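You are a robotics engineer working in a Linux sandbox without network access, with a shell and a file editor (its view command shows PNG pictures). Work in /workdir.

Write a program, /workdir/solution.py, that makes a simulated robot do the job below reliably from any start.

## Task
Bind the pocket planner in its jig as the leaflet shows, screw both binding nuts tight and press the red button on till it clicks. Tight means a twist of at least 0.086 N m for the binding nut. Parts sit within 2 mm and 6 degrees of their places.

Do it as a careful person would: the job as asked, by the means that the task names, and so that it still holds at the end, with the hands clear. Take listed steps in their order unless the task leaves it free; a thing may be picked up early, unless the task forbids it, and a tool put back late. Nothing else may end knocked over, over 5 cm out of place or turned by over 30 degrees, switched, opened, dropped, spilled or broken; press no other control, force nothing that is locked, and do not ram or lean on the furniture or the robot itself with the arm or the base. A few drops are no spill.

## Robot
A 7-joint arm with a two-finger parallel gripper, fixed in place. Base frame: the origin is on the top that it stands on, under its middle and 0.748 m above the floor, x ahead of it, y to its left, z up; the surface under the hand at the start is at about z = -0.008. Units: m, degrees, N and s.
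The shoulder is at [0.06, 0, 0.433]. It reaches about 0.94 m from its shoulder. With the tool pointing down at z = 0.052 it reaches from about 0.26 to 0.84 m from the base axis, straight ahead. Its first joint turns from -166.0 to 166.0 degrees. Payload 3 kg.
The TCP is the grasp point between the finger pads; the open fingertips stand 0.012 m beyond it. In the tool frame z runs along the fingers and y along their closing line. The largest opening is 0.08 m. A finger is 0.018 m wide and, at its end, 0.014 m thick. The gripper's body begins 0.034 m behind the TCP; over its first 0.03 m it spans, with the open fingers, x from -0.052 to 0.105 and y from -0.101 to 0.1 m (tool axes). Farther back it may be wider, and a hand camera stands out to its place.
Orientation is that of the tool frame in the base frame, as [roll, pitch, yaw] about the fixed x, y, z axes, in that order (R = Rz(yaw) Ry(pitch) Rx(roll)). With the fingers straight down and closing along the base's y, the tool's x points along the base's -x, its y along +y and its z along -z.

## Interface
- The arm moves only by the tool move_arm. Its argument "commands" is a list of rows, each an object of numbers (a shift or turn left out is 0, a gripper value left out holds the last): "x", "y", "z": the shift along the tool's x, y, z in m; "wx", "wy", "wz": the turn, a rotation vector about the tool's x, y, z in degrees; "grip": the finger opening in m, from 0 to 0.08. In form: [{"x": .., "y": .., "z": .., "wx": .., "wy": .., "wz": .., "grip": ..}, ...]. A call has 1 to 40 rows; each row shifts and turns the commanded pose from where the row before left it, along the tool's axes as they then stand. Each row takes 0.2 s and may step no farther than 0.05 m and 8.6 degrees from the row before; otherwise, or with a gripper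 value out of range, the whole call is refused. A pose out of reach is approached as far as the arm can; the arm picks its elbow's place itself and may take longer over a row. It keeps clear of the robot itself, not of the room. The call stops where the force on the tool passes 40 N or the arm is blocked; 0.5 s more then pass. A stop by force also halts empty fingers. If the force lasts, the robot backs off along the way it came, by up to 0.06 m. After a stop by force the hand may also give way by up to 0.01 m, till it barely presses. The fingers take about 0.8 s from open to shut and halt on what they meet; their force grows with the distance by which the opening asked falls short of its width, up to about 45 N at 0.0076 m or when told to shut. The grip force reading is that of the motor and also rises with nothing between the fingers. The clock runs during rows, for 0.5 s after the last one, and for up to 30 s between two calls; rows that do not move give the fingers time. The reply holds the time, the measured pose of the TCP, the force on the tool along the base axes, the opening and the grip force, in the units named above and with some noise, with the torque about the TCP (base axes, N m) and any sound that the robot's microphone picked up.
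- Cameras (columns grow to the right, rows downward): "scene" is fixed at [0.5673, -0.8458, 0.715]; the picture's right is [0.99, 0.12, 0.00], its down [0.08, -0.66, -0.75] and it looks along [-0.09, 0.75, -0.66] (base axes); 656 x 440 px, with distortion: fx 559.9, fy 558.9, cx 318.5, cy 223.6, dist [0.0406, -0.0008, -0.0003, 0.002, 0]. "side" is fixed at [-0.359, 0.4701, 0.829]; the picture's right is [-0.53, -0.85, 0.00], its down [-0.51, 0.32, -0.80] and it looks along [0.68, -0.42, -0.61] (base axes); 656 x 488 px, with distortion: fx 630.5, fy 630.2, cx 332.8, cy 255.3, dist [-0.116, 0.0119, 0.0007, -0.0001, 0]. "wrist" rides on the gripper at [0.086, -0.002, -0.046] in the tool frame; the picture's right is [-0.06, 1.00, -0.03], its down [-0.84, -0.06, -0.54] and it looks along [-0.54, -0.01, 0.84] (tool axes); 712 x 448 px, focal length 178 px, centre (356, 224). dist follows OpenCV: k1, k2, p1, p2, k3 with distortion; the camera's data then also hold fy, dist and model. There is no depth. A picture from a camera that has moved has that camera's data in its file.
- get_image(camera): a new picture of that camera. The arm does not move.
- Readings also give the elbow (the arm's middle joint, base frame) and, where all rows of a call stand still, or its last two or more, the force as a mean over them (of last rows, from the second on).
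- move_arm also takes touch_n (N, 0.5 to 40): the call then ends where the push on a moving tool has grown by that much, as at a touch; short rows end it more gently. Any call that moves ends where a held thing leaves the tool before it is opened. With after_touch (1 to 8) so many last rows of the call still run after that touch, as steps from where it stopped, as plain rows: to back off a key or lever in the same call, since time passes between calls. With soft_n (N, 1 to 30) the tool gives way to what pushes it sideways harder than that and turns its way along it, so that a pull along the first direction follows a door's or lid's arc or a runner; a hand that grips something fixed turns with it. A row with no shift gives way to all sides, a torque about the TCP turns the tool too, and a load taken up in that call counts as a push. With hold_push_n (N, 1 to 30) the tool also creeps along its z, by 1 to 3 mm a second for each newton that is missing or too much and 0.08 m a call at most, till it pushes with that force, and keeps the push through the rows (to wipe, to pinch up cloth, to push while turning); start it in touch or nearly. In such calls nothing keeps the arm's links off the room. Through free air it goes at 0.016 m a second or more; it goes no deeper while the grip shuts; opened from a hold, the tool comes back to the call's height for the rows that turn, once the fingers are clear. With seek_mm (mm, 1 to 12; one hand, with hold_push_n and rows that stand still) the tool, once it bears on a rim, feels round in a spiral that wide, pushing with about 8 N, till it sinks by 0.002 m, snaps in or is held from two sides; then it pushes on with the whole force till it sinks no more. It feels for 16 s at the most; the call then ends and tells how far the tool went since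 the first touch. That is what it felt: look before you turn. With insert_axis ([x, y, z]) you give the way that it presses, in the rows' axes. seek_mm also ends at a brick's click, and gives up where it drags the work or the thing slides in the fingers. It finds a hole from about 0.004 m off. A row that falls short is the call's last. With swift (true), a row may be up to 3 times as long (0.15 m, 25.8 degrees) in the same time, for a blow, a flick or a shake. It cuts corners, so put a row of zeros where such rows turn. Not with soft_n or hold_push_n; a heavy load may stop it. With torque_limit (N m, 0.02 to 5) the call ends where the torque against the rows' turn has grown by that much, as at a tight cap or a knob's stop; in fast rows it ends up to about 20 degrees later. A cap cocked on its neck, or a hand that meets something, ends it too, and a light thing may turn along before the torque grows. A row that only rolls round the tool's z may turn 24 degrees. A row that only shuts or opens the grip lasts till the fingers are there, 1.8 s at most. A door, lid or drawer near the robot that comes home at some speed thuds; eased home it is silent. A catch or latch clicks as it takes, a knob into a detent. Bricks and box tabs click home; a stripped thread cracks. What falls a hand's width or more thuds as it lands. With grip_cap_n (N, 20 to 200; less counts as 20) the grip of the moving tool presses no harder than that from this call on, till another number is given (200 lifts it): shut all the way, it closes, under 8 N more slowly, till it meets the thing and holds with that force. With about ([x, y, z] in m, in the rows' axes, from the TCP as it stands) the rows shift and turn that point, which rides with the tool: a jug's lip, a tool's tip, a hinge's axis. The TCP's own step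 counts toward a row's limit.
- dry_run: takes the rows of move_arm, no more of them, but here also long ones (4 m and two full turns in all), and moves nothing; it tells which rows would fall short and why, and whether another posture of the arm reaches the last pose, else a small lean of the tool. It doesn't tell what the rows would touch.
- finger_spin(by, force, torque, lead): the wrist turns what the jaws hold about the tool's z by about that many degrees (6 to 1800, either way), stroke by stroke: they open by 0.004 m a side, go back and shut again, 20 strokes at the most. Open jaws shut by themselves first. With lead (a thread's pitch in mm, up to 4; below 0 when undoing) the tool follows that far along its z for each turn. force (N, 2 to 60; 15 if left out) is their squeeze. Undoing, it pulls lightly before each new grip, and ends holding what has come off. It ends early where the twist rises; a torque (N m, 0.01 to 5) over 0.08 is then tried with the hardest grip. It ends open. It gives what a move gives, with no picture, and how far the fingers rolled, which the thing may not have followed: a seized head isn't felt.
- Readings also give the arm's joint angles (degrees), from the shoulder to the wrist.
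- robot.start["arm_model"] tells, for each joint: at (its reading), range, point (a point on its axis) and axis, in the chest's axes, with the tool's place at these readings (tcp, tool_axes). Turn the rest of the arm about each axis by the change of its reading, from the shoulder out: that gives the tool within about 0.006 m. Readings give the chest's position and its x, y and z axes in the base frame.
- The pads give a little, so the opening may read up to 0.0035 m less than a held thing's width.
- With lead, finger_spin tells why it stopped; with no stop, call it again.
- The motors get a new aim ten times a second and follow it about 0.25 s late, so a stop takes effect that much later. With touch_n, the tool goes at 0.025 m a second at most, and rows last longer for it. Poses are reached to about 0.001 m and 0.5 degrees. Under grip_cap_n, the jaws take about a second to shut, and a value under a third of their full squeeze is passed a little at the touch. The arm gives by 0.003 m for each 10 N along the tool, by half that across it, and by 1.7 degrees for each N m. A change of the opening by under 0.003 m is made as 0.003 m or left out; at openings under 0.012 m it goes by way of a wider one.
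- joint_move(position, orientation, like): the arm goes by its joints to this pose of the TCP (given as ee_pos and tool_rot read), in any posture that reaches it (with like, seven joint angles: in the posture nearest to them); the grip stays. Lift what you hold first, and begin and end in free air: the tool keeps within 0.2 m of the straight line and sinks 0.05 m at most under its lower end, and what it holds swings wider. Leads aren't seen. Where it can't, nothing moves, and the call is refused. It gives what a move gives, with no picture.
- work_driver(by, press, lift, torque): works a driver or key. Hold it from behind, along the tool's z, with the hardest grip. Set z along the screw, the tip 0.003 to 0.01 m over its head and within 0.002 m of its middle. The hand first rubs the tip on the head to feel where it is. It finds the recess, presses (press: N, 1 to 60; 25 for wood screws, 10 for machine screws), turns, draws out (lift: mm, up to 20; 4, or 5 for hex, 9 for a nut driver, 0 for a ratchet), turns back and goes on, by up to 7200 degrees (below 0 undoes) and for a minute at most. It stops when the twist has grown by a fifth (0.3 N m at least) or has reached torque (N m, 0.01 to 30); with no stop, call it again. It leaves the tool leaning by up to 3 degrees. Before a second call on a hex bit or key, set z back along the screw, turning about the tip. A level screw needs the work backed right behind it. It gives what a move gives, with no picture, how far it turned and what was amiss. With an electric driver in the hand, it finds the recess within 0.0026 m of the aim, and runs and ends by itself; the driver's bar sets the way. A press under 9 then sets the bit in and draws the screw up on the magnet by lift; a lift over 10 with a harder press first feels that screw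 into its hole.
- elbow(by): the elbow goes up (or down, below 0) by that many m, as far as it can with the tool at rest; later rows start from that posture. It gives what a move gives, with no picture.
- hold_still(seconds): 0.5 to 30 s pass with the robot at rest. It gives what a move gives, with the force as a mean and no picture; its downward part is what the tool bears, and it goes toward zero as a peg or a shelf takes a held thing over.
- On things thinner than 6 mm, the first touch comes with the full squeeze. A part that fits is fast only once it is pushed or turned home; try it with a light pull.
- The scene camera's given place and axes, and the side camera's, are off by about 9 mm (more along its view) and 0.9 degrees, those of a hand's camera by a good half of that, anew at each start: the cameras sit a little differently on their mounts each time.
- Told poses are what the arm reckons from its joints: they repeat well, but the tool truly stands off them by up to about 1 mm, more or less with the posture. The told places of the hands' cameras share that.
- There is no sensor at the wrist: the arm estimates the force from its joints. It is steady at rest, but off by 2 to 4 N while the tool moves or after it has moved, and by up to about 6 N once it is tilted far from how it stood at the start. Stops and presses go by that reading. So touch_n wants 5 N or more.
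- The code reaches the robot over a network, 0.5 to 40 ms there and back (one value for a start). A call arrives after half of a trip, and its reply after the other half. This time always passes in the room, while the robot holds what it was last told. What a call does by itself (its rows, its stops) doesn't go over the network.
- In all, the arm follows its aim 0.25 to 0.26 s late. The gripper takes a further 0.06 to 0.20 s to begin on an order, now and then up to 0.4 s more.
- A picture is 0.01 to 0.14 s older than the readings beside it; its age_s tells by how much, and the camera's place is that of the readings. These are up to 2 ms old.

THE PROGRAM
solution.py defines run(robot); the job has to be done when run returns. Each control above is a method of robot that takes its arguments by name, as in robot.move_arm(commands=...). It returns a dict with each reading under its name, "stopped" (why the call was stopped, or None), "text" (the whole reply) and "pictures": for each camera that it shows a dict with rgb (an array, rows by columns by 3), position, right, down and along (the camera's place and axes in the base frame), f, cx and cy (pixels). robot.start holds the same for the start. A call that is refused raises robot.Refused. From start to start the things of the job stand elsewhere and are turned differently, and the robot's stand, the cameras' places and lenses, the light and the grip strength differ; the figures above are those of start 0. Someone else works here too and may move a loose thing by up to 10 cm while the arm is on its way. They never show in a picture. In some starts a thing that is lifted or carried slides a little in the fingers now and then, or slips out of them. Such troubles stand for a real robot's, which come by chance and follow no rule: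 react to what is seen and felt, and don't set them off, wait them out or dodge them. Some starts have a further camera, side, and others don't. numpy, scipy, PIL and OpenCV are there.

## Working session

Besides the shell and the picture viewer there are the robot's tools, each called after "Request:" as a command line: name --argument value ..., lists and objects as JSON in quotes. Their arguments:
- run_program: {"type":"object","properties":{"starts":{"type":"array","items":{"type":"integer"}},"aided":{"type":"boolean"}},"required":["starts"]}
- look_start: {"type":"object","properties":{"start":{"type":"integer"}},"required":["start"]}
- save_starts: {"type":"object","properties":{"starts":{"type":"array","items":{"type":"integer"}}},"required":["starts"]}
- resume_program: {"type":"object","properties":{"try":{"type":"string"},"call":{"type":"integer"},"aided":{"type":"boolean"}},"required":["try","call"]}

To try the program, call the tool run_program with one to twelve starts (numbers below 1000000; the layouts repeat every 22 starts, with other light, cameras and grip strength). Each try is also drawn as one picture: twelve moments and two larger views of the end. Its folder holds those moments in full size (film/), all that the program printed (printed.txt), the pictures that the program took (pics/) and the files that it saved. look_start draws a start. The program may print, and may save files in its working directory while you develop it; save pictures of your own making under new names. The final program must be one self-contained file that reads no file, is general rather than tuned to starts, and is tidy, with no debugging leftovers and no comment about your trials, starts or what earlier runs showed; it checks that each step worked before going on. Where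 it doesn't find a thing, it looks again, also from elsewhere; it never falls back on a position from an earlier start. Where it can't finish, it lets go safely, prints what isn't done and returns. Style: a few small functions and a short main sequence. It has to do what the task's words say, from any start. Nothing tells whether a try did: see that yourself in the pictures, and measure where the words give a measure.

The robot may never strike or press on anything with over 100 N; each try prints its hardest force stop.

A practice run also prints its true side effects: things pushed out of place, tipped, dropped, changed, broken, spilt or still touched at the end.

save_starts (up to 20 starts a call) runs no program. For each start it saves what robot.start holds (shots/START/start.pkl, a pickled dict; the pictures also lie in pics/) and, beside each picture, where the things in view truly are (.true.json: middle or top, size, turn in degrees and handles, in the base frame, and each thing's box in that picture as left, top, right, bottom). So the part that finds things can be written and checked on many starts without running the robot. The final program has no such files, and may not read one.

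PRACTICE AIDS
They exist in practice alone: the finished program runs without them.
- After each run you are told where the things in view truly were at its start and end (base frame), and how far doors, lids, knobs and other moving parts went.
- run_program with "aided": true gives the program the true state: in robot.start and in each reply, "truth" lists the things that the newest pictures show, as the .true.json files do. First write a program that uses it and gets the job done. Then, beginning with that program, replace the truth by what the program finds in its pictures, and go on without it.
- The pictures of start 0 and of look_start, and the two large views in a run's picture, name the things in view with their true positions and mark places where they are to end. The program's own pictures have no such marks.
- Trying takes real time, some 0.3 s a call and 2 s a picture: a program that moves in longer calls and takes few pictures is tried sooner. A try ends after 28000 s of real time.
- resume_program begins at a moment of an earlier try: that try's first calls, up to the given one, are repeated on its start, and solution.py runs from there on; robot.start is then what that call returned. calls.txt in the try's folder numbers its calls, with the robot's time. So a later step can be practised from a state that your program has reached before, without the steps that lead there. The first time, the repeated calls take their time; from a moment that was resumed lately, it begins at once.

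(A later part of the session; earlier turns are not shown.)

Request:
run_program --starts '[206,207,208,209,210,211,212,213,214,215,216,217]'

```text
start 206: the program ran to its end; ended at 2019 s after 1086 calls; force stops 0; side effects: none; picture: runs/050_start206/film.png
truly, at the start (base frame, m): binding jig middle [0.358, -0.243, 0.015], turned -97.0 degrees; back cover middle [0.243, -0.081, 0.035], turned -136.0 degrees; page block middle [0.386, 0.081, 0.016], turned 102.0 degrees; pink divider middle [0.205, -0.468, 0.015], turned -88.0 degrees; page block middle [0.376, -0.001, 0.016], turned 100.0 degrees; purple divider middle [0.347, -0.459, 0.015], turned -97.0 degrees; page block middle [0.369, -0.091, 0.016], turned 82.0 degrees; green divider middle [0.343, -0.549, 0.015], turned 107.0 degrees; page block middle [0.218, -0.549, 0.016], turned 79.0 degrees; yellow divider middle [0.205, -0.378, 0.015], turned -88.0 degrees; page block middle [0.244, 0.018, 0.016], turned -88.0 degrees; orange divider middle [0.338, -0.38, 0.015], turned -80.0 degrees; front cover middle [0.255, 0.092, 0.017], turned -82.0 degrees; binding nut middle [0.152, -0.205, 0.012], turned 84.0 degrees; binding nut middle [0.154, -0.281, 0.012], turned 90.0 degrees; cover button middle [0.177, -0.253, 0.011], turned 112.0 degrees
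truly, at the end (base frame, m): binding jig middle [0.358, -0.243, 0.015], turned -97.0 degrees; back cover middle [0.357, -0.243, 0.047], turned -97.0 degrees; page block middle [0.358, -0.243, 0.042], turned -97.0 degrees; pink divider middle [0.353, -0.243, 0.034], turned -97.0 degrees; page block middle [0.358, -0.243, 0.036], turned -97.0 degrees; purple divider middle [0.353, -0.243, 0.039], turned -97.0 degrees; page block middle [0.357, -0.243, 0.031], turned -97.0 degrees; green divider middle [0.353, -0.243, 0.045], turned -96.0 degrees; page block middle [0.357, -0.243, 0.047], turned -97.0 degrees; yellow divider middle [0.354, -0.243, 0.05], turned -97.0 degrees; page block middle [0.357, -0.243, 0.053], turned -97.0 degrees; orange divider middle [0.354, -0.243, 0.056], turned -96.0 degrees; front cover middle [0.357, -0.243, 0.059], turned -97.0 degrees; binding nut middle [0.389, -0.228, 0.065], turned 109.0 degrees; binding nut middle [0.33, -0.221, 0.065], turned -99.0 degrees; cover button middle [0.356, -0.255, 0.064], turned -85.0 degrees
page block: it slipped out of the fingers
page block: it slipped out of the fingers
green divider: it slipped out of the fingers
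green divider: the green divider can't be taken
page block: it slipped out of the fingers
page block: it slipped out of the fingers
yellow divider: it slipped out of the fingers
front cover: it slipped out of the fingers
The planner is bound.

start 207: the program ran to its end; ended at 1361 s after 634 calls; force stops 0; side effects: none; picture: runs/050_start207/film.png
truly, at the start (base frame, m): binding jig middle [0.362, 0.383, 0.012], turned 16.0 degrees; back cover middle [0.201, 0.297, 0.032], turned -147.0 degrees; page block middle [0.019, 0.421, 0.015], turned 15.0 degrees; pink divider middle [0.661, 0.475, 0.013], turned -154.0 degrees; page block middle [0.106, 0.425, 0.015], turned 5.0 degrees; purple divider middle [0.517, 0.302, 0.013], turned -164.0 degrees; page block middle [0.187, 0.434, 0.015], turned -167.0 degrees; green divider middle [0.49, 0.44, 0.013], turned -171.0 degrees; page block middle [0.025, 0.283, 0.015], turned -157.0 degrees; yellow divider middle [0.573, 0.453, 0.013], turned -160.0 degrees; page block middle [0.688, 0.34, 0.015], turned 162.0 degrees; orange divider middle [0.61, 0.311, 0.013], turned 160.0 degrees; front cover middle [0.116, 0.289, 0.016], turned 19.0 degrees; binding nut middle [0.33, 0.243, 0.01], turned -111.0 degrees; binding nut middle [0.409, 0.241, 0.01], turned -118.0 degrees; cover button middle [0.361, 0.233, 0.009], turned 73.0 degrees
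truly, at the end (base frame, m): binding jig middle [0.363, 0.385, 0.012], turned 15.0 degrees; back cover middle [0.363, 0.385, 0.042], turned 15.0 degrees; page block middle [0.363, 0.385, 0.043], turned 15.0 degrees; pink divider middle [0.364, 0.382, 0.03], turned 15.0 degrees; page block middle [0.363, 0.386, 0.032], turned 16.0 degrees; purple divider middle [0.363, 0.382, 0.035], turned 15.0 degrees; page block middle [0.363, 0.385, 0.027], turned 15.0 degrees; green divider middle [0.364, 0.382, 0.04], turned 15.0 degrees; page block middle [0.362, 0.385, 0.048], turned 15.0 degrees; yellow divider middle [0.364, 0.382, 0.045], turned 15.0 degrees; page block middle [0.363, 0.385, 0.038], turned 15.0 degrees; orange divider middle [0.364, 0.382, 0.051], turned 16.0 degrees; front cover middle [0.363, 0.384, 0.054], turned 15.0 degrees; binding nut middle [0.353, 0.353, 0.059], turned 104.0 degrees; binding nut middle [0.339, 0.407, 0.059], turned -23.0 degrees; cover button middle [0.373, 0.387, 0.058], turned 84.0 degrees
The planner is bound.

start 208: the program ran to its end; ended at 1290 s after 624 calls; force stops 0; side effects: none; picture: runs/050_start208/film.png
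truly, at the start (base frame, m): binding jig middle [0.47, 0.315, 0.012], turned -2.0 degrees; back cover middle [0.345, 0.139, 0.023], turned -173.0 degrees; page block middle [0.153, 0.385, 0.012], turned -15.0 degrees; pink divider middle [0.806, 0.315, 0.011], turned 174.0 degrees; page block middle [0.795, 0.177, 0.012], turned 152.0 degrees; purple divider middle [0.616, 0.188, 0.011], turned -26.0 degrees; page block middle [0.325, 0.363, 0.012], turned 20.0 degrees; green divider middle [0.631, 0.325, 0.011], turned 27.0 degrees; page block middle [0.131, 0.25, 0.012], turned -178.0 degrees; yellow divider middle [0.722, 0.321, 0.011], turned -179.0 degrees; page block middle [0.221, 0.236, 0.012], turned 171.0 degrees; orange divider middle [0.703, 0.183, 0.011], turned -23.0 degrees; front cover middle [0.236, 0.371, 0.014], turned 178.0 degrees; binding nut middle [0.431, 0.138, 0.009], turned 25.0 degrees; binding nut middle [0.526, 0.13, 0.009], turned 153.0 degrees; cover button middle [0.494, 0.135, 0.008], turned 135.0 degrees
truly, at the end (base frame, m): binding jig middle [0.471, 0.315, 0.012], turned -2.0 degrees; back cover middle [0.471, 0.316, 0.045], turned -2.0 degrees; page block middle [0.471, 0.316, 0.034], turned -2.0 degrees; pink divider middle [0.471, 0.312, 0.032], turned -2.0 degrees; page block middle [0.471, 0.316, 0.04], turned -1.0 degrees; purple divider middle [0.471, 0.312, 0.037], turned -1.0 degrees; page block middle [0.471, 0.316, 0.029], turned -2.0 degrees; green divider middle [0.471, 0.312, 0.043], turned -1.0 degrees; page block middle [0.471, 0.316, 0.052], turned -1.0 degrees; yellow divider middle [0.471, 0.311, 0.049], turned -1.0 degrees; page block middle [0.471, 0.316, 0.046], turned -1.0 degrees; orange divider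 middle [0.47, 0.312, 0.055], turned -1.0 degrees; front cover middle [0.47, 0.316, 0.059], turned -1.0 degrees; binding nut middle [0.452, 0.347, 0.064], turned -65.0 degrees; binding nut middle [0.45, 0.285, 0.064], turned -165.0 degrees; cover button middle [0.483, 0.315, 0.063], turned -48.0 degrees
The planner is bound.

start 209: the program ran to its end; ended at 1326 s after 635 calls; force stops 0; side effects: none; picture: runs/050_start209/film.png
truly, at the start (base frame, m): binding jig middle [0.432, -0.097, 0.011], turned -157.0 degrees; back cover middle [0.505, 0.1, 0.03], turned 37.0 degrees; page block middle [0.713, 0.132, 0.011], turned -154.0 degrees; pink divider middle [0.259, -0.264, 0.01], turned -160.0 degrees; page block middle [0.658, 0.073, 0.011], turned -152.0 degrees; purple divider middle [0.321, -0.211, 0.01], turned -155.0 degrees; page block middle [0.598, 0.012, 0.011], turned -139.0 degrees; green divider middle [0.173, -0.16, 0.01], turned 46.0 degrees; page block middle [0.112, -0.218, 0.011], turned 29.0 degrees; yellow divider middle [0.243, -0.108, 0.01], turned 41.0 degrees; page block middle [0.561, 0.165, 0.011], turned -140.0 degrees; orange divider middle [0.19, -0.316, 0.01], turned 26.0 degrees; front cover middle [0.62, 0.216, 0.012], turned 33.0 degrees; binding nut middle [0.351, 0.078, 0.008], turned 2.0 degrees; binding nut middle [0.321, 0.048, 0.008], turned 88.0 degrees; cover button middle [0.301, 0.01, 0.007], turned -25.0 degrees
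truly, at the end (base frame, m): binding jig middle [0.432, -0.098, 0.011], turned -157.0 degrees; back cover middle [0.432, -0.098, 0.044], turned -156.0 degrees; page block middle [0.432, -0.098, 0.044], turned -157.0 degrees; pink divider middle [0.43, -0.094, 0.03], turned -157.0 degrees; page block middle [0.432, -0.097, 0.033], turned -157.0 degrees; purple divider middle [0.43, -0.094, 0.036], turned -156.0 degrees; page block middle [0.431, -0.097, 0.027], turned -156.0 degrees; green divider middle [0.43, -0.093, 0.042], turned -157.0 degrees; page block middle [0.432, -0.098, 0.05], turned -157.0 degrees; yellow divider middle [0.431, -0.094, 0.047], turned -157.0 degrees; page block middle [0.432, -0.098, 0.039], turned -157.0 degrees; orange divider middle [0.431, -0.094, 0.053], turned -157.0 degrees; front cover middle [0.432, -0.098, 0.057], turned -156.0 degrees; binding nut middle [0.437, -0.062, 0.062], turned 73.0 degrees; binding nut middle [0.462, -0.118, 0.062], turned -8.0 degrees; cover button middle [0.421, -0.102, 0.061], turned -72.0 degrees
The planner is bound.

start 210: the program ran to its end; ended at 1801 s after 1025 calls; force stops 0; side effects: none; picture: runs/050_start210/film.png
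truly, at the start (base frame, m): binding jig middle [0.478, 0.302, 0.015], turned 15.0 degrees; back cover middle [0.356, 0.199, 0.036], turned 49.0 degrees; page block middle [0.17, 0.285, 0.017], turned 31.0 degrees; pink divider middle [0.736, 0.185, 0.015], turned -179.0 degrees; page block middle [0.258, 0.298, 0.017], turned 19.0 degrees; purple divider middle [0.643, 0.173, 0.015], turned -20.0 degrees; page block middle [0.822, 0.207, 0.017], turned -13.0 degrees; green divider middle [0.721, 0.333, 0.015], turned 22.0 degrees; page block middle [0.19, 0.142, 0.017], turned 14.0 degrees; yellow divider middle [0.808, 0.338, 0.015], turned 30.0 degrees; page block middle [0.276, 0.158, 0.017], turned -167.0 degrees; orange divider middle [0.629, 0.316, 0.015], turned -172.0 degrees; front cover middle [0.341, 0.313, 0.018], turned 21.0 degrees; binding nut middle [0.459, 0.16, 0.011], turned -65.0 degrees; binding nut middle [0.561, 0.169, 0.011], turned 144.0 degrees; cover button middle [0.512, 0.163, 0.01], turned -144.0 degrees
truly, at the end (base frame, m): binding jig middle [0.478, 0.303, 0.015], turned 14.0 degrees; back cover middle [0.479, 0.303, 0.048], turned 14.0 degrees; page block middle [0.479, 0.303, 0.037], turned 14.0 degrees; pink divider middle [0.48, 0.3, 0.035], turned 14.0 degrees; page block middle [0.479, 0.303, 0.032], turned 14.0 degrees; purple divider middle [0.48, 0.299, 0.04], turned 14.0 degrees; page block middle [0.478, 0.304, 0.043], turned 14.0 degrees; green divider middle [0.479, 0.3, 0.046], turned 14.0 degrees; page block middle [0.478, 0.304, 0.054], turned 14.0 degrees; yellow divider middle [0.479, 0.3, 0.052], turned 14.0 degrees; page block middle [0.478, 0.304, 0.049], turned 14.0 degrees; orange divider middle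 [0.479, 0.3, 0.057], turned 14.0 degrees; front cover middle [0.478, 0.303, 0.061], turned 14.0 degrees; binding nut middle [0.453, 0.328, 0.067], turned -51.0 degrees; binding nut middle [0.467, 0.269, 0.067], turned -27.0 degrees; cover button middle [0.49, 0.306, 0.066], turned -133.0 degrees
pink divider: it slipped out of the fingers
pink divider: the fingers missed the pink divider
The planner is bound.

start 211: the program ran to its end; ended at 1444 s after 717 calls; force stops 0; side effects: none; picture: runs/050_start211/film.png
truly, at the start (base frame, m): binding jig middle [0.523, 0.241, 0.006], turned -4.0 degrees; back cover middle [0.363, 0.123, 0.026], turned -178.0 degrees; page block middle [0.823, 0.101, 0.008], turned -166.0 degrees; pink divider middle [0.744, 0.235, 0.007], turned 165.0 degrees; page block middle [0.261, 0.304, 0.008], turned -4.0 degrees; purple divider middle [0.651, 0.1, 0.007], turned -2.0 degrees; page block middle [0.35, 0.298, 0.008], turned 173.0 degrees; green divider middle [0.652, 0.229, 0.007], turned -172.0 degrees; page block middle [0.172, 0.173, 0.008], turned -10.0 degrees; yellow divider middle [0.827, 0.234, 0.007], turned -2.0 degrees; page block middle [0.26, 0.171, 0.008], turned 178.0 degrees; orange divider middle [0.734, 0.094, 0.007], turned -169.0 degrees; front cover middle [0.175, 0.307, 0.009], turned -178.0 degrees; binding nut middle [0.445, 0.083, 0.004], turned 105.0 degrees; binding nut middle [0.512, 0.084, 0.004], turned 175.0 degrees; cover button middle [0.555, 0.098, 0.003], turned 120.0 degrees
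truly, at the end (base frame, m): binding jig middle [0.523, 0.24, 0.006], turned -4.0 degrees; back cover middle [0.523, 0.24, 0.037], turned -4.0 degrees; page block middle [0.523, 0.24, 0.033], turned -4.0 degrees; pink divider middle [0.523, 0.237, 0.025], turned -4.0 degrees; page block middle [0.523, 0.24, 0.027], turned -4.0 degrees; purple divider middle [0.523, 0.236, 0.03], turned -4.0 degrees; page block middle [0.523, 0.24, 0.022], turned -4.0 degrees; green divider middle [0.523, 0.236, 0.035], turned -4.0 degrees; page block middle [0.523, 0.24, 0.043], turned -4.0 degrees; yellow divider middle [0.523, 0.236, 0.041], turned -4.0 degrees; page block middle [0.523, 0.24, 0.038], turned -4.0 degrees; orange divider middle [0.523, 0.236, 0.046], turned -4.0 degrees; front cover middle [0.523, 0.24, 0.05], turned -4.0 degrees; binding nut middle [0.503, 0.213, 0.055], turned 96.0 degrees; binding nut middle [0.507, 0.27, 0.055], turned -9.0 degrees; cover button middle [0.534, 0.239, 0.054], turned 118.0 degrees
The planner is bound.

start 212: the program ran to its end; ended at 1643 s after 881 calls; force stops 1, the hardest at 40 N; side effects: none; picture: runs/050_start212/film.png
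truly, at the start (base frame, m): binding jig middle [0.397, 0.371, 0.009], turned 13.0 degrees; back cover middle [0.257, 0.272, 0.03], turned 59.0 degrees; page block middle [0.052, 0.385, 0.012], turned -180.0 degrees; pink divider middle [0.552, 0.272, 0.011], turned 15.0 degrees; page block middle [0.143, 0.394, 0.012], turned -9.0 degrees; purple divider middle [0.532, 0.419, 0.011], turned 12.0 degrees; page block middle [0.742, 0.301, 0.012], turned -168.0 degrees; green divider middle [0.644, 0.285, 0.011], turned -176.0 degrees; page block middle [0.069, 0.245, 0.012], turned -170.0 degrees; yellow divider middle [0.712, 0.444, 0.011], turned 161.0 degrees; page block middle [0.163, 0.254, 0.012], turned -148.0 degrees; orange divider middle [0.622, 0.427, 0.011], turned -176.0 degrees; front cover middle [0.234, 0.41, 0.013], turned 14.0 degrees; binding nut middle [0.364, 0.222, 0.007], turned -82.0 degrees; binding nut middle [0.455, 0.224, 0.007], turned 18.0 degrees; cover button middle [0.399, 0.218, 0.006], turned -89.0 degrees
truly, at the end (base frame, m): binding jig middle [0.397, 0.371, 0.009], turned 13.0 degrees; back cover middle [0.398, 0.37, 0.039], turned 13.0 degrees; page block middle [0.398, 0.37, 0.029], turned 13.0 degrees; pink divider middle [0.399, 0.367, 0.026], turned 13.0 degrees; page block middle [0.398, 0.37, 0.024], turned 13.0 degrees; purple divider middle [0.399, 0.366, 0.031], turned 13.0 degrees; page block middle [0.398, 0.37, 0.034], turned 13.0 degrees; green divider middle [0.399, 0.367, 0.037], turned 13.0 degrees; page block middle [0.398, 0.37, 0.044], turned 14.0 degrees; yellow divider middle [0.398, 0.367, 0.042], turned 13.0 degrees; orange divider middle [0.398, 0.367, 0.047], turned 14.0 degrees; front cover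 middle [0.397, 0.37, 0.05], turned 14.0 degrees; binding nut middle [0.387, 0.339, 0.055], turned 118.0 degrees; binding nut middle [0.374, 0.393, 0.055], turned -88.0 degrees; cover button middle [0.408, 0.372, 0.055], turned -86.0 degrees; planner fittings board middle [0.399, 0.23, 0.007], turned 9.0 degrees
page block: it slipped out of the fingers
pink divider: it slipped out of the fingers
The planner is bound.

start 213: the program ran to its end; ended at 1221 s after 578 calls; force stops 0; side effects: none; picture: runs/050_start213/film.png
truly, at the start (base frame, m): binding jig middle [0.535, -0.038, 0.017], turned -42.0 degrees; back cover middle [0.349, -0.036, 0.038], turned 126.0 degrees; page block middle [0.34, 0.224, 0.018], turned 121.0 degrees; pink divider middle [0.628, -0.329, 0.017], turned 151.0 degrees; page block middle [0.408, 0.155, 0.018], turned 150.0 degrees; purple divider middle [0.552, -0.272, 0.017], turned 120.0 degrees; page block middle [0.699, -0.378, 0.018], turned 136.0 degrees; green divider middle [0.794, -0.269, 0.017], turned -7.0 degrees; page block middle [0.236, 0.123, 0.018], turned 126.0 degrees; yellow divider middle [0.712, -0.208, 0.017], turned -23.0 degrees; page block middle [0.475, 0.079, 0.018], turned 147.0 degrees; orange divider middle [0.648, -0.154, 0.017], turned -36.0 degrees; front cover middle [0.296, 0.049, 0.02], turned 134.0 degrees; binding nut middle [0.372, -0.132, 0.013], turned -25.0 degrees; binding nut middle [0.418, -0.204, 0.013], turned 103.0 degrees; cover button middle [0.395, -0.161, 0.012], turned -90.0 degrees
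truly, at the end (base frame, m): binding jig middle [0.535, -0.038, 0.017], turned -42.0 degrees; back cover middle [0.535, -0.038, 0.051], turned -42.0 degrees; page block middle [0.535, -0.038, 0.045], turned -41.0 degrees; pink divider middle [0.532, -0.041, 0.037], turned -41.0 degrees; page block middle [0.535, -0.037, 0.04], turned -42.0 degrees; purple divider middle [0.533, -0.04, 0.043], turned -41.0 degrees; page block middle [0.536, -0.037, 0.051], turned -41.0 degrees; green divider middle [0.532, -0.04, 0.048], turned -42.0 degrees; page block middle [0.535, -0.037, 0.057], turned -41.0 degrees; yellow divider middle [0.533, -0.04, 0.054], turned -41.0 degrees; page block middle [0.535, -0.037, 0.034], turned -41.0 degrees; orange divider middle [0.533, -0.04, 0.06], turned -42.0 degrees; front cover middle [0.535, -0.038, 0.064], turned -42.0 degrees; binding nut middle [0.499, -0.048, 0.07], turned -109.0 degrees; binding nut middle [0.541, -0.001, 0.07], turned 37.0 degrees; cover button middle [0.545, -0.046, 0.069], turned 93.0 degrees
The planner is bound.

start 214: the program ran to its end; ended at 1149 s after 573 calls; force stops 0; side effects: none; picture: runs/050_start214/film.png
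truly, at the start (base frame, m): binding jig middle [0.35, 0.378, 0.007], turned 8.0 degrees; back cover middle [0.212, 0.276, 0.029], turned 10.0 degrees; page block middle [0.029, 0.403, 0.009], turned -20.0 degrees; pink divider middle [0.699, 0.398, 0.008], turned 163.0 degrees; page block middle [0.696, 0.257, 0.009], turned -17.0 degrees; purple divider middle [0.603, 0.255, 0.008], turned -18.0 degrees; page block middle [0.213, 0.408, 0.009], turned -8.0 degrees; green divider middle [0.608, 0.401, 0.008], turned -13.0 degrees; page block middle [0.031, 0.26, 0.009], turned -10.0 degrees; yellow divider middle [0.504, 0.263, 0.008], turned 10.0 degrees; page block middle [0.125, 0.267, 0.009], turned 10.0 degrees; orange divider middle [0.514, 0.407, 0.008], turned -9.0 degrees; front cover middle [0.12, 0.406, 0.011], turned -9.0 degrees; binding nut middle [0.308, 0.193, -0.004], turned -166.0 degrees; binding nut middle [0.38, 0.244, 0.004], turned -37.0 degrees; cover button middle [0.419, 0.233, 0.003], turned 162.0 degrees
truly, at the end (base frame, m): binding jig middle [0.351, 0.378, 0.007], turned 8.0 degrees; back cover middle [0.351, 0.379, 0.04], turned 8.0 degrees; page block middle [0.351, 0.379, 0.029], turned 8.0 degrees; pink divider middle [0.351, 0.374, 0.026], turned 8.0 degrees; page block middle [0.351, 0.379, 0.035], turned 8.0 degrees; purple divider middle [0.351, 0.375, 0.032], turned 8.0 degrees; page block middle [0.351, 0.379, 0.024], turned 8.0 degrees; green divider middle [0.351, 0.375, 0.038], turned 8.0 degrees; page block middle [0.351, 0.378, 0.046], turned 7.0 degrees; yellow divider middle [0.351, 0.374, 0.043], turned 7.0 degrees; page block middle [0.351, 0.379, 0.04], turned 8.0 degrees; orange divider middle [0.351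, 0.375, 0.049], turned 7.0 degrees; front cover middle [0.351, 0.379, 0.053], turned 7.0 degrees; binding nut middle [0.328, 0.406, 0.058], turned 119.0 degrees; binding nut middle [0.336, 0.346, 0.058], turned 51.0 degrees; cover button middle [0.363, 0.38, 0.057], turned -12.0 degrees
purple divider: it slipped out of the fingers
The planner is bound.

start 215: the program ran to its end; ended at 1232 s after 623 calls; force stops 0; side effects: none; picture: runs/050_start215/film.png
truly, at the start (base frame, m): binding jig middle [0.538, -0.05, 0.01], turned -59.0 degrees; back cover middle [0.314, -0.061, 0.027], turned 156.0 degrees; page block middle [0.323, 0.211, 0.012], turned 130.0 degrees; pink divider middle [0.535, -0.26, 0.011], turned 121.0 degrees; page block middle [0.397, 0.153, 0.012], turned 151.0 degrees; purple divider middle [0.777, -0.27, 0.011], turned -40.0 degrees; page block middle [0.456, 0.083, 0.012], turned -53.0 degrees; green divider middle [0.634, -0.15, 0.011], turned 138.0 degrees; page block middle [0.678, -0.377, 0.012], turned -46.0 degrees; yellow divider middle [0.709, -0.209, 0.011], turned 149.0 degrees; page block middle [0.288, 0.041, 0.012], turned -56.0 degrees; orange divider middle [0.603, -0.324, 0.011], turned -73.0 degrees; front cover middle [0.226, 0.107, 0.014], turned 123.0 degrees; binding nut middle [0.412, -0.074, 0.007], turned -14.0 degrees; binding nut middle [0.465, -0.179, 0.007], turned 86.0 degrees; cover button middle [0.418, -0.199, -0.002], turned -37.0 degrees
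truly, at the end (base frame, m): binding jig middle [0.538, -0.05, 0.01], turned -59.0 degrees; back cover middle [0.539, -0.05, 0.042], turned -59.0 degrees; page block middle [0.54, -0.05, 0.037], turned -59.0 degrees; pink divider middle [0.536, -0.052, 0.029], turned -59.0 degrees; page block middle [0.539, -0.051, 0.032], turned -59.0 degrees; purple divider middle [0.536, -0.052, 0.034], turned -59.0 degrees; page block middle [0.539, -0.05, 0.026], turned -59.0 degrees; green divider middle [0.536, -0.052, 0.04], turned -59.0 degrees; page block middle [0.539, -0.05, 0.043], turned -59.0 degrees; yellow divider middle [0.536, -0.052, 0.045], turned -59.0 degrees; page block middle [0.539, -0.05, 0.048], turned -58.0 degrees; orange divider middle [0.536, -0.052, 0.051], turned -59.0 degrees; front cover middle [0.539, -0.05, 0.055], turned -59.0 degrees; binding nut middle [0.555, -0.019, 0.06], turned -172.0 degrees; binding nut middle [0.504, -0.05, 0.06], turned 105.0 degrees; cover button middle [0.545, -0.06, 0.059], turned 141.0 degrees
The planner is bound.

start 216: the program ran to its end; ended at 1174 s after 585 calls; force stops 0; side effects: none; picture: runs/050_start216/film.png
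truly, at the start (base frame, m): binding jig middle [0.479, 0.238, 0.017], turned -9.0 degrees; back cover middle [0.334, 0.081, 0.03], turned 10.0 degrees; page block middle [0.192, 0.318, 0.017], turned -1.0 degrees; pink divider middle [0.729, 0.213, 0.016], turned -169.0 degrees; page block middle [0.276, 0.309, 0.017], turned -1.0 degrees; purple divider middle [0.682, 0.053, 0.016], turned 32.0 degrees; page block middle [0.363, 0.307, 0.017], turned 178.0 degrees; green divider middle [0.77, 0.081, 0.016], turned 21.0 degrees; page block middle [0.176, 0.189, 0.017], turned -9.0 degrees; yellow divider middle [0.649, 0.18, 0.016], turned 0.0 degrees; page block middle [0.845, 0.104, 0.017], turned 21.0 degrees; orange divider middle [0.809, 0.226, 0.016], turned 18.0 degrees; front cover middle [0.263, 0.178, 0.018], turned -9.0 degrees; binding nut middle [0.444, 0.06, 0.013], turned -154.0 degrees; binding nut middle [0.492, 0.077, 0.013], turned -28.0 degrees; cover button middle [0.56, 0.05, 0.012], turned 117.0 degrees
truly, at the end (base frame, m): binding jig middle [0.479, 0.238, 0.017], turned -9.0 degrees; back cover middle [0.479, 0.238, 0.051], turned -8.0 degrees; page block middle [0.478, 0.237, 0.045], turned -8.0 degrees; pink divider middle [0.478, 0.234, 0.037], turned -8.0 degrees; page block middle [0.479, 0.238, 0.04], turned -8.0 degrees; purple divider middle [0.478, 0.234, 0.042], turned -8.0 degrees; page block middle [0.479, 0.238, 0.034], turned -8.0 degrees; green divider middle [0.478, 0.234, 0.048], turned -8.0 degrees; page block middle [0.478, 0.239, 0.057], turned -8.0 degrees; yellow divider middle [0.478, 0.234, 0.054], turned -8.0 degrees; page block middle [0.478, 0.238, 0.051], turned -8.0 degrees; orange divider middle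 [0.479, 0.234, 0.06], turned -8.0 degrees; front cover middle [0.479, 0.238, 0.064], turned -7.0 degrees; binding nut middle [0.455, 0.21, 0.069], turned -20.0 degrees; binding nut middle [0.464, 0.272, 0.069], turned -70.0 degrees; cover button middle [0.491, 0.237, 0.069], turned -66.0 degrees
The planner is bound.

start 217: the program ran to its end; ended at 1434 s after 747 calls; force stops 0; side effects: none; picture: runs/050_start217/film.png
truly, at the start (base frame, m): binding jig middle [0.387, 0.378, 0.014], turned -7.0 degrees; back cover middle [0.238, 0.275, 0.034], turned 178.0 degrees; page block middle [0.725, 0.261, 0.015], turned 32.0 degrees; pink divider middle [0.545, 0.251, 0.014], turned 10.0 degrees; page block middle [0.153, 0.407, 0.015], turned 5.0 degrees; purple divider middle [0.639, 0.397, 0.014], turned 149.0 degrees; page block middle [0.245, 0.409, 0.015], turned -168.0 degrees; green divider middle [0.548, 0.399, 0.014], turned 169.0 degrees; page block middle [0.071, 0.262, 0.015], turned -8.0 degrees; yellow divider middle [0.63, 0.256, 0.014], turned 15.0 degrees; page block middle [0.16, 0.266, 0.015], turned 174.0 degrees; orange divider middle [0.721, 0.395, 0.014], turned 156.0 degrees; front cover middle [0.066, 0.4, 0.017], turned -7.0 degrees; binding nut middle [0.367, 0.237, 0.011], turned -16.0 degrees; binding nut middle [0.455, 0.2, 0.006], turned -3.0 degrees; cover button middle [0.401, 0.248, 0.01], turned -2.0 degrees
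truly, at the end (base frame, m): binding jig middle [0.429, 0.406, 0.014], turned -8.0 degrees; back cover middle [0.43, 0.406, 0.046], turned -8.0 degrees; page block middle [0.43, 0.406, 0.041], turned -8.0 degrees; pink divider middle [0.429, 0.403, 0.033], turned -8.0 degrees; page block middle [0.43, 0.407, 0.035], turned -8.0 degrees; purple divider middle [0.429, 0.402, 0.038], turned -8.0 degrees; page block middle [0.43, 0.406, 0.03], turned -8.0 degrees; green divider middle [0.429, 0.402, 0.044], turned -8.0 degrees; page block middle [0.43, 0.406, 0.052], turned -8.0 degrees; yellow divider middle [0.43, 0.402, 0.049], turned -7.0 degrees; page block middle [0.43, 0.406, 0.046], turned -7.0 degrees; orange divider middle [0.429, 0.402, 0.055], turned -8.0 degrees; front cover middle [0.43, 0.406, 0.058], turned -8.0 degrees; binding nut middle [0.415, 0.438, 0.064], turned -67.0 degrees; binding nut middle [0.407, 0.379, 0.064], turned 174.0 degrees; cover button middle [0.442, 0.405, 0.063], turned -10.0 degrees
purple divider: it slipped out of the fingers
page block: it slipped out of the fingers
The planner is bound.
```

View /workdir/runs/050_start212/film.png

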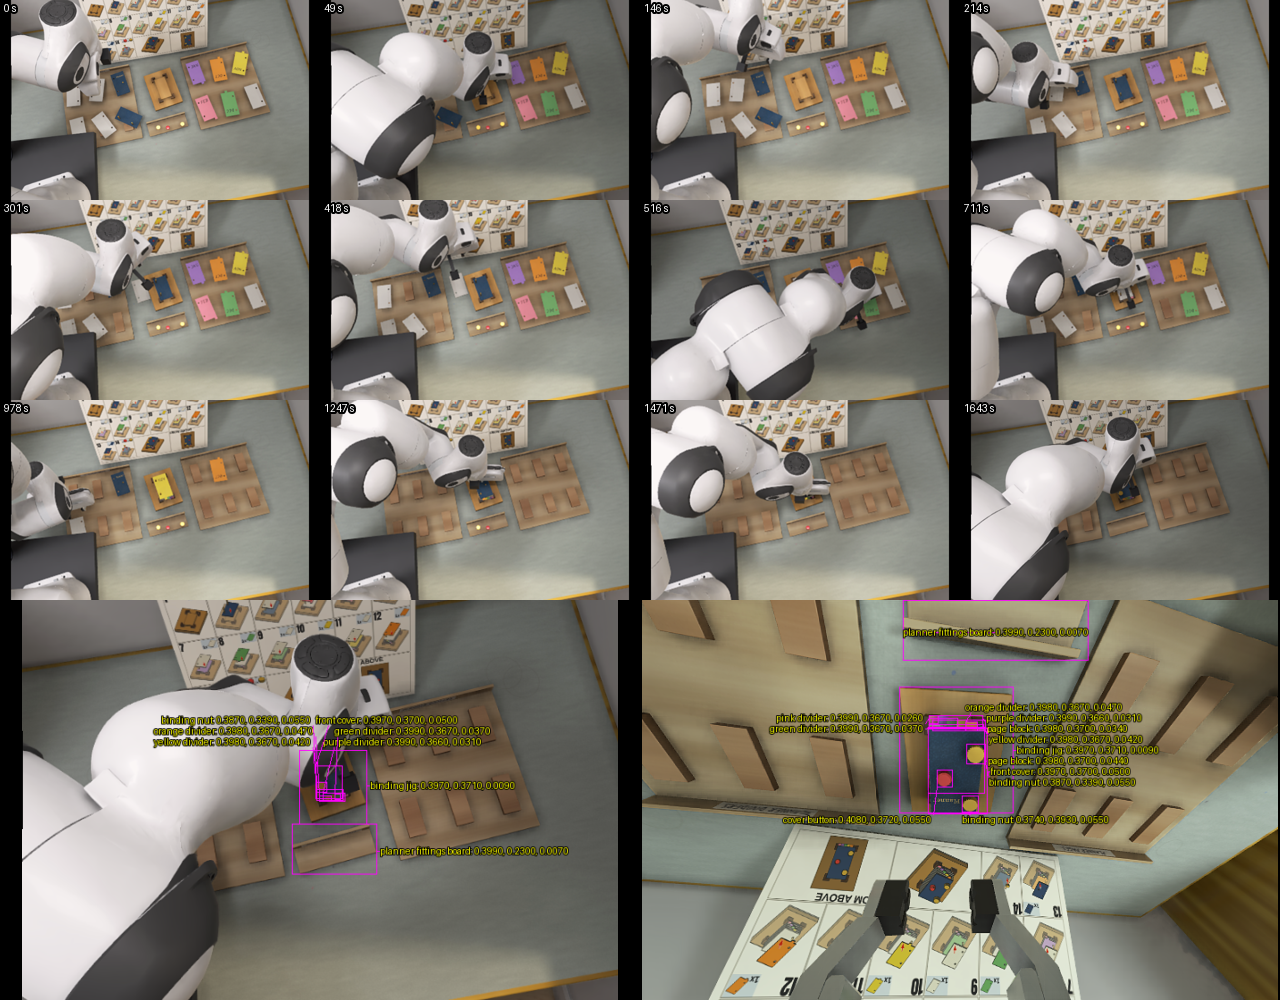

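```bash
cd /workdir; ls runs/050_start212 runs/050_start212/film; ls runs/050_start212/pics | wc -l; ls runs/050_start212/pics | tail -3; awk '{$1=$2=$3="";print}' runs/050_start212/calls.txt | sort | uniq -c | sort -rn | cut -c1-200 | head
```

```text
runs/050_start212:
calls.txt
film
film.png
pics
printed.txt
solution.py

runs/050_start212/film:
00_0s.png
01_49s.png
02_146s.png
03_214s.png
04_301s.png
05_418s.png
06_516s.png
07_711s.png
08_978s.png
09_1247s.png
10_1471s.png
11_1643s.png
288
910_wrist.png
919_wrist.json
919_wrist.png
    602    move_arm
    141    get_image
     68    dry_run
     60    joint_move
      6    finger_spin
      4    hold_still
```

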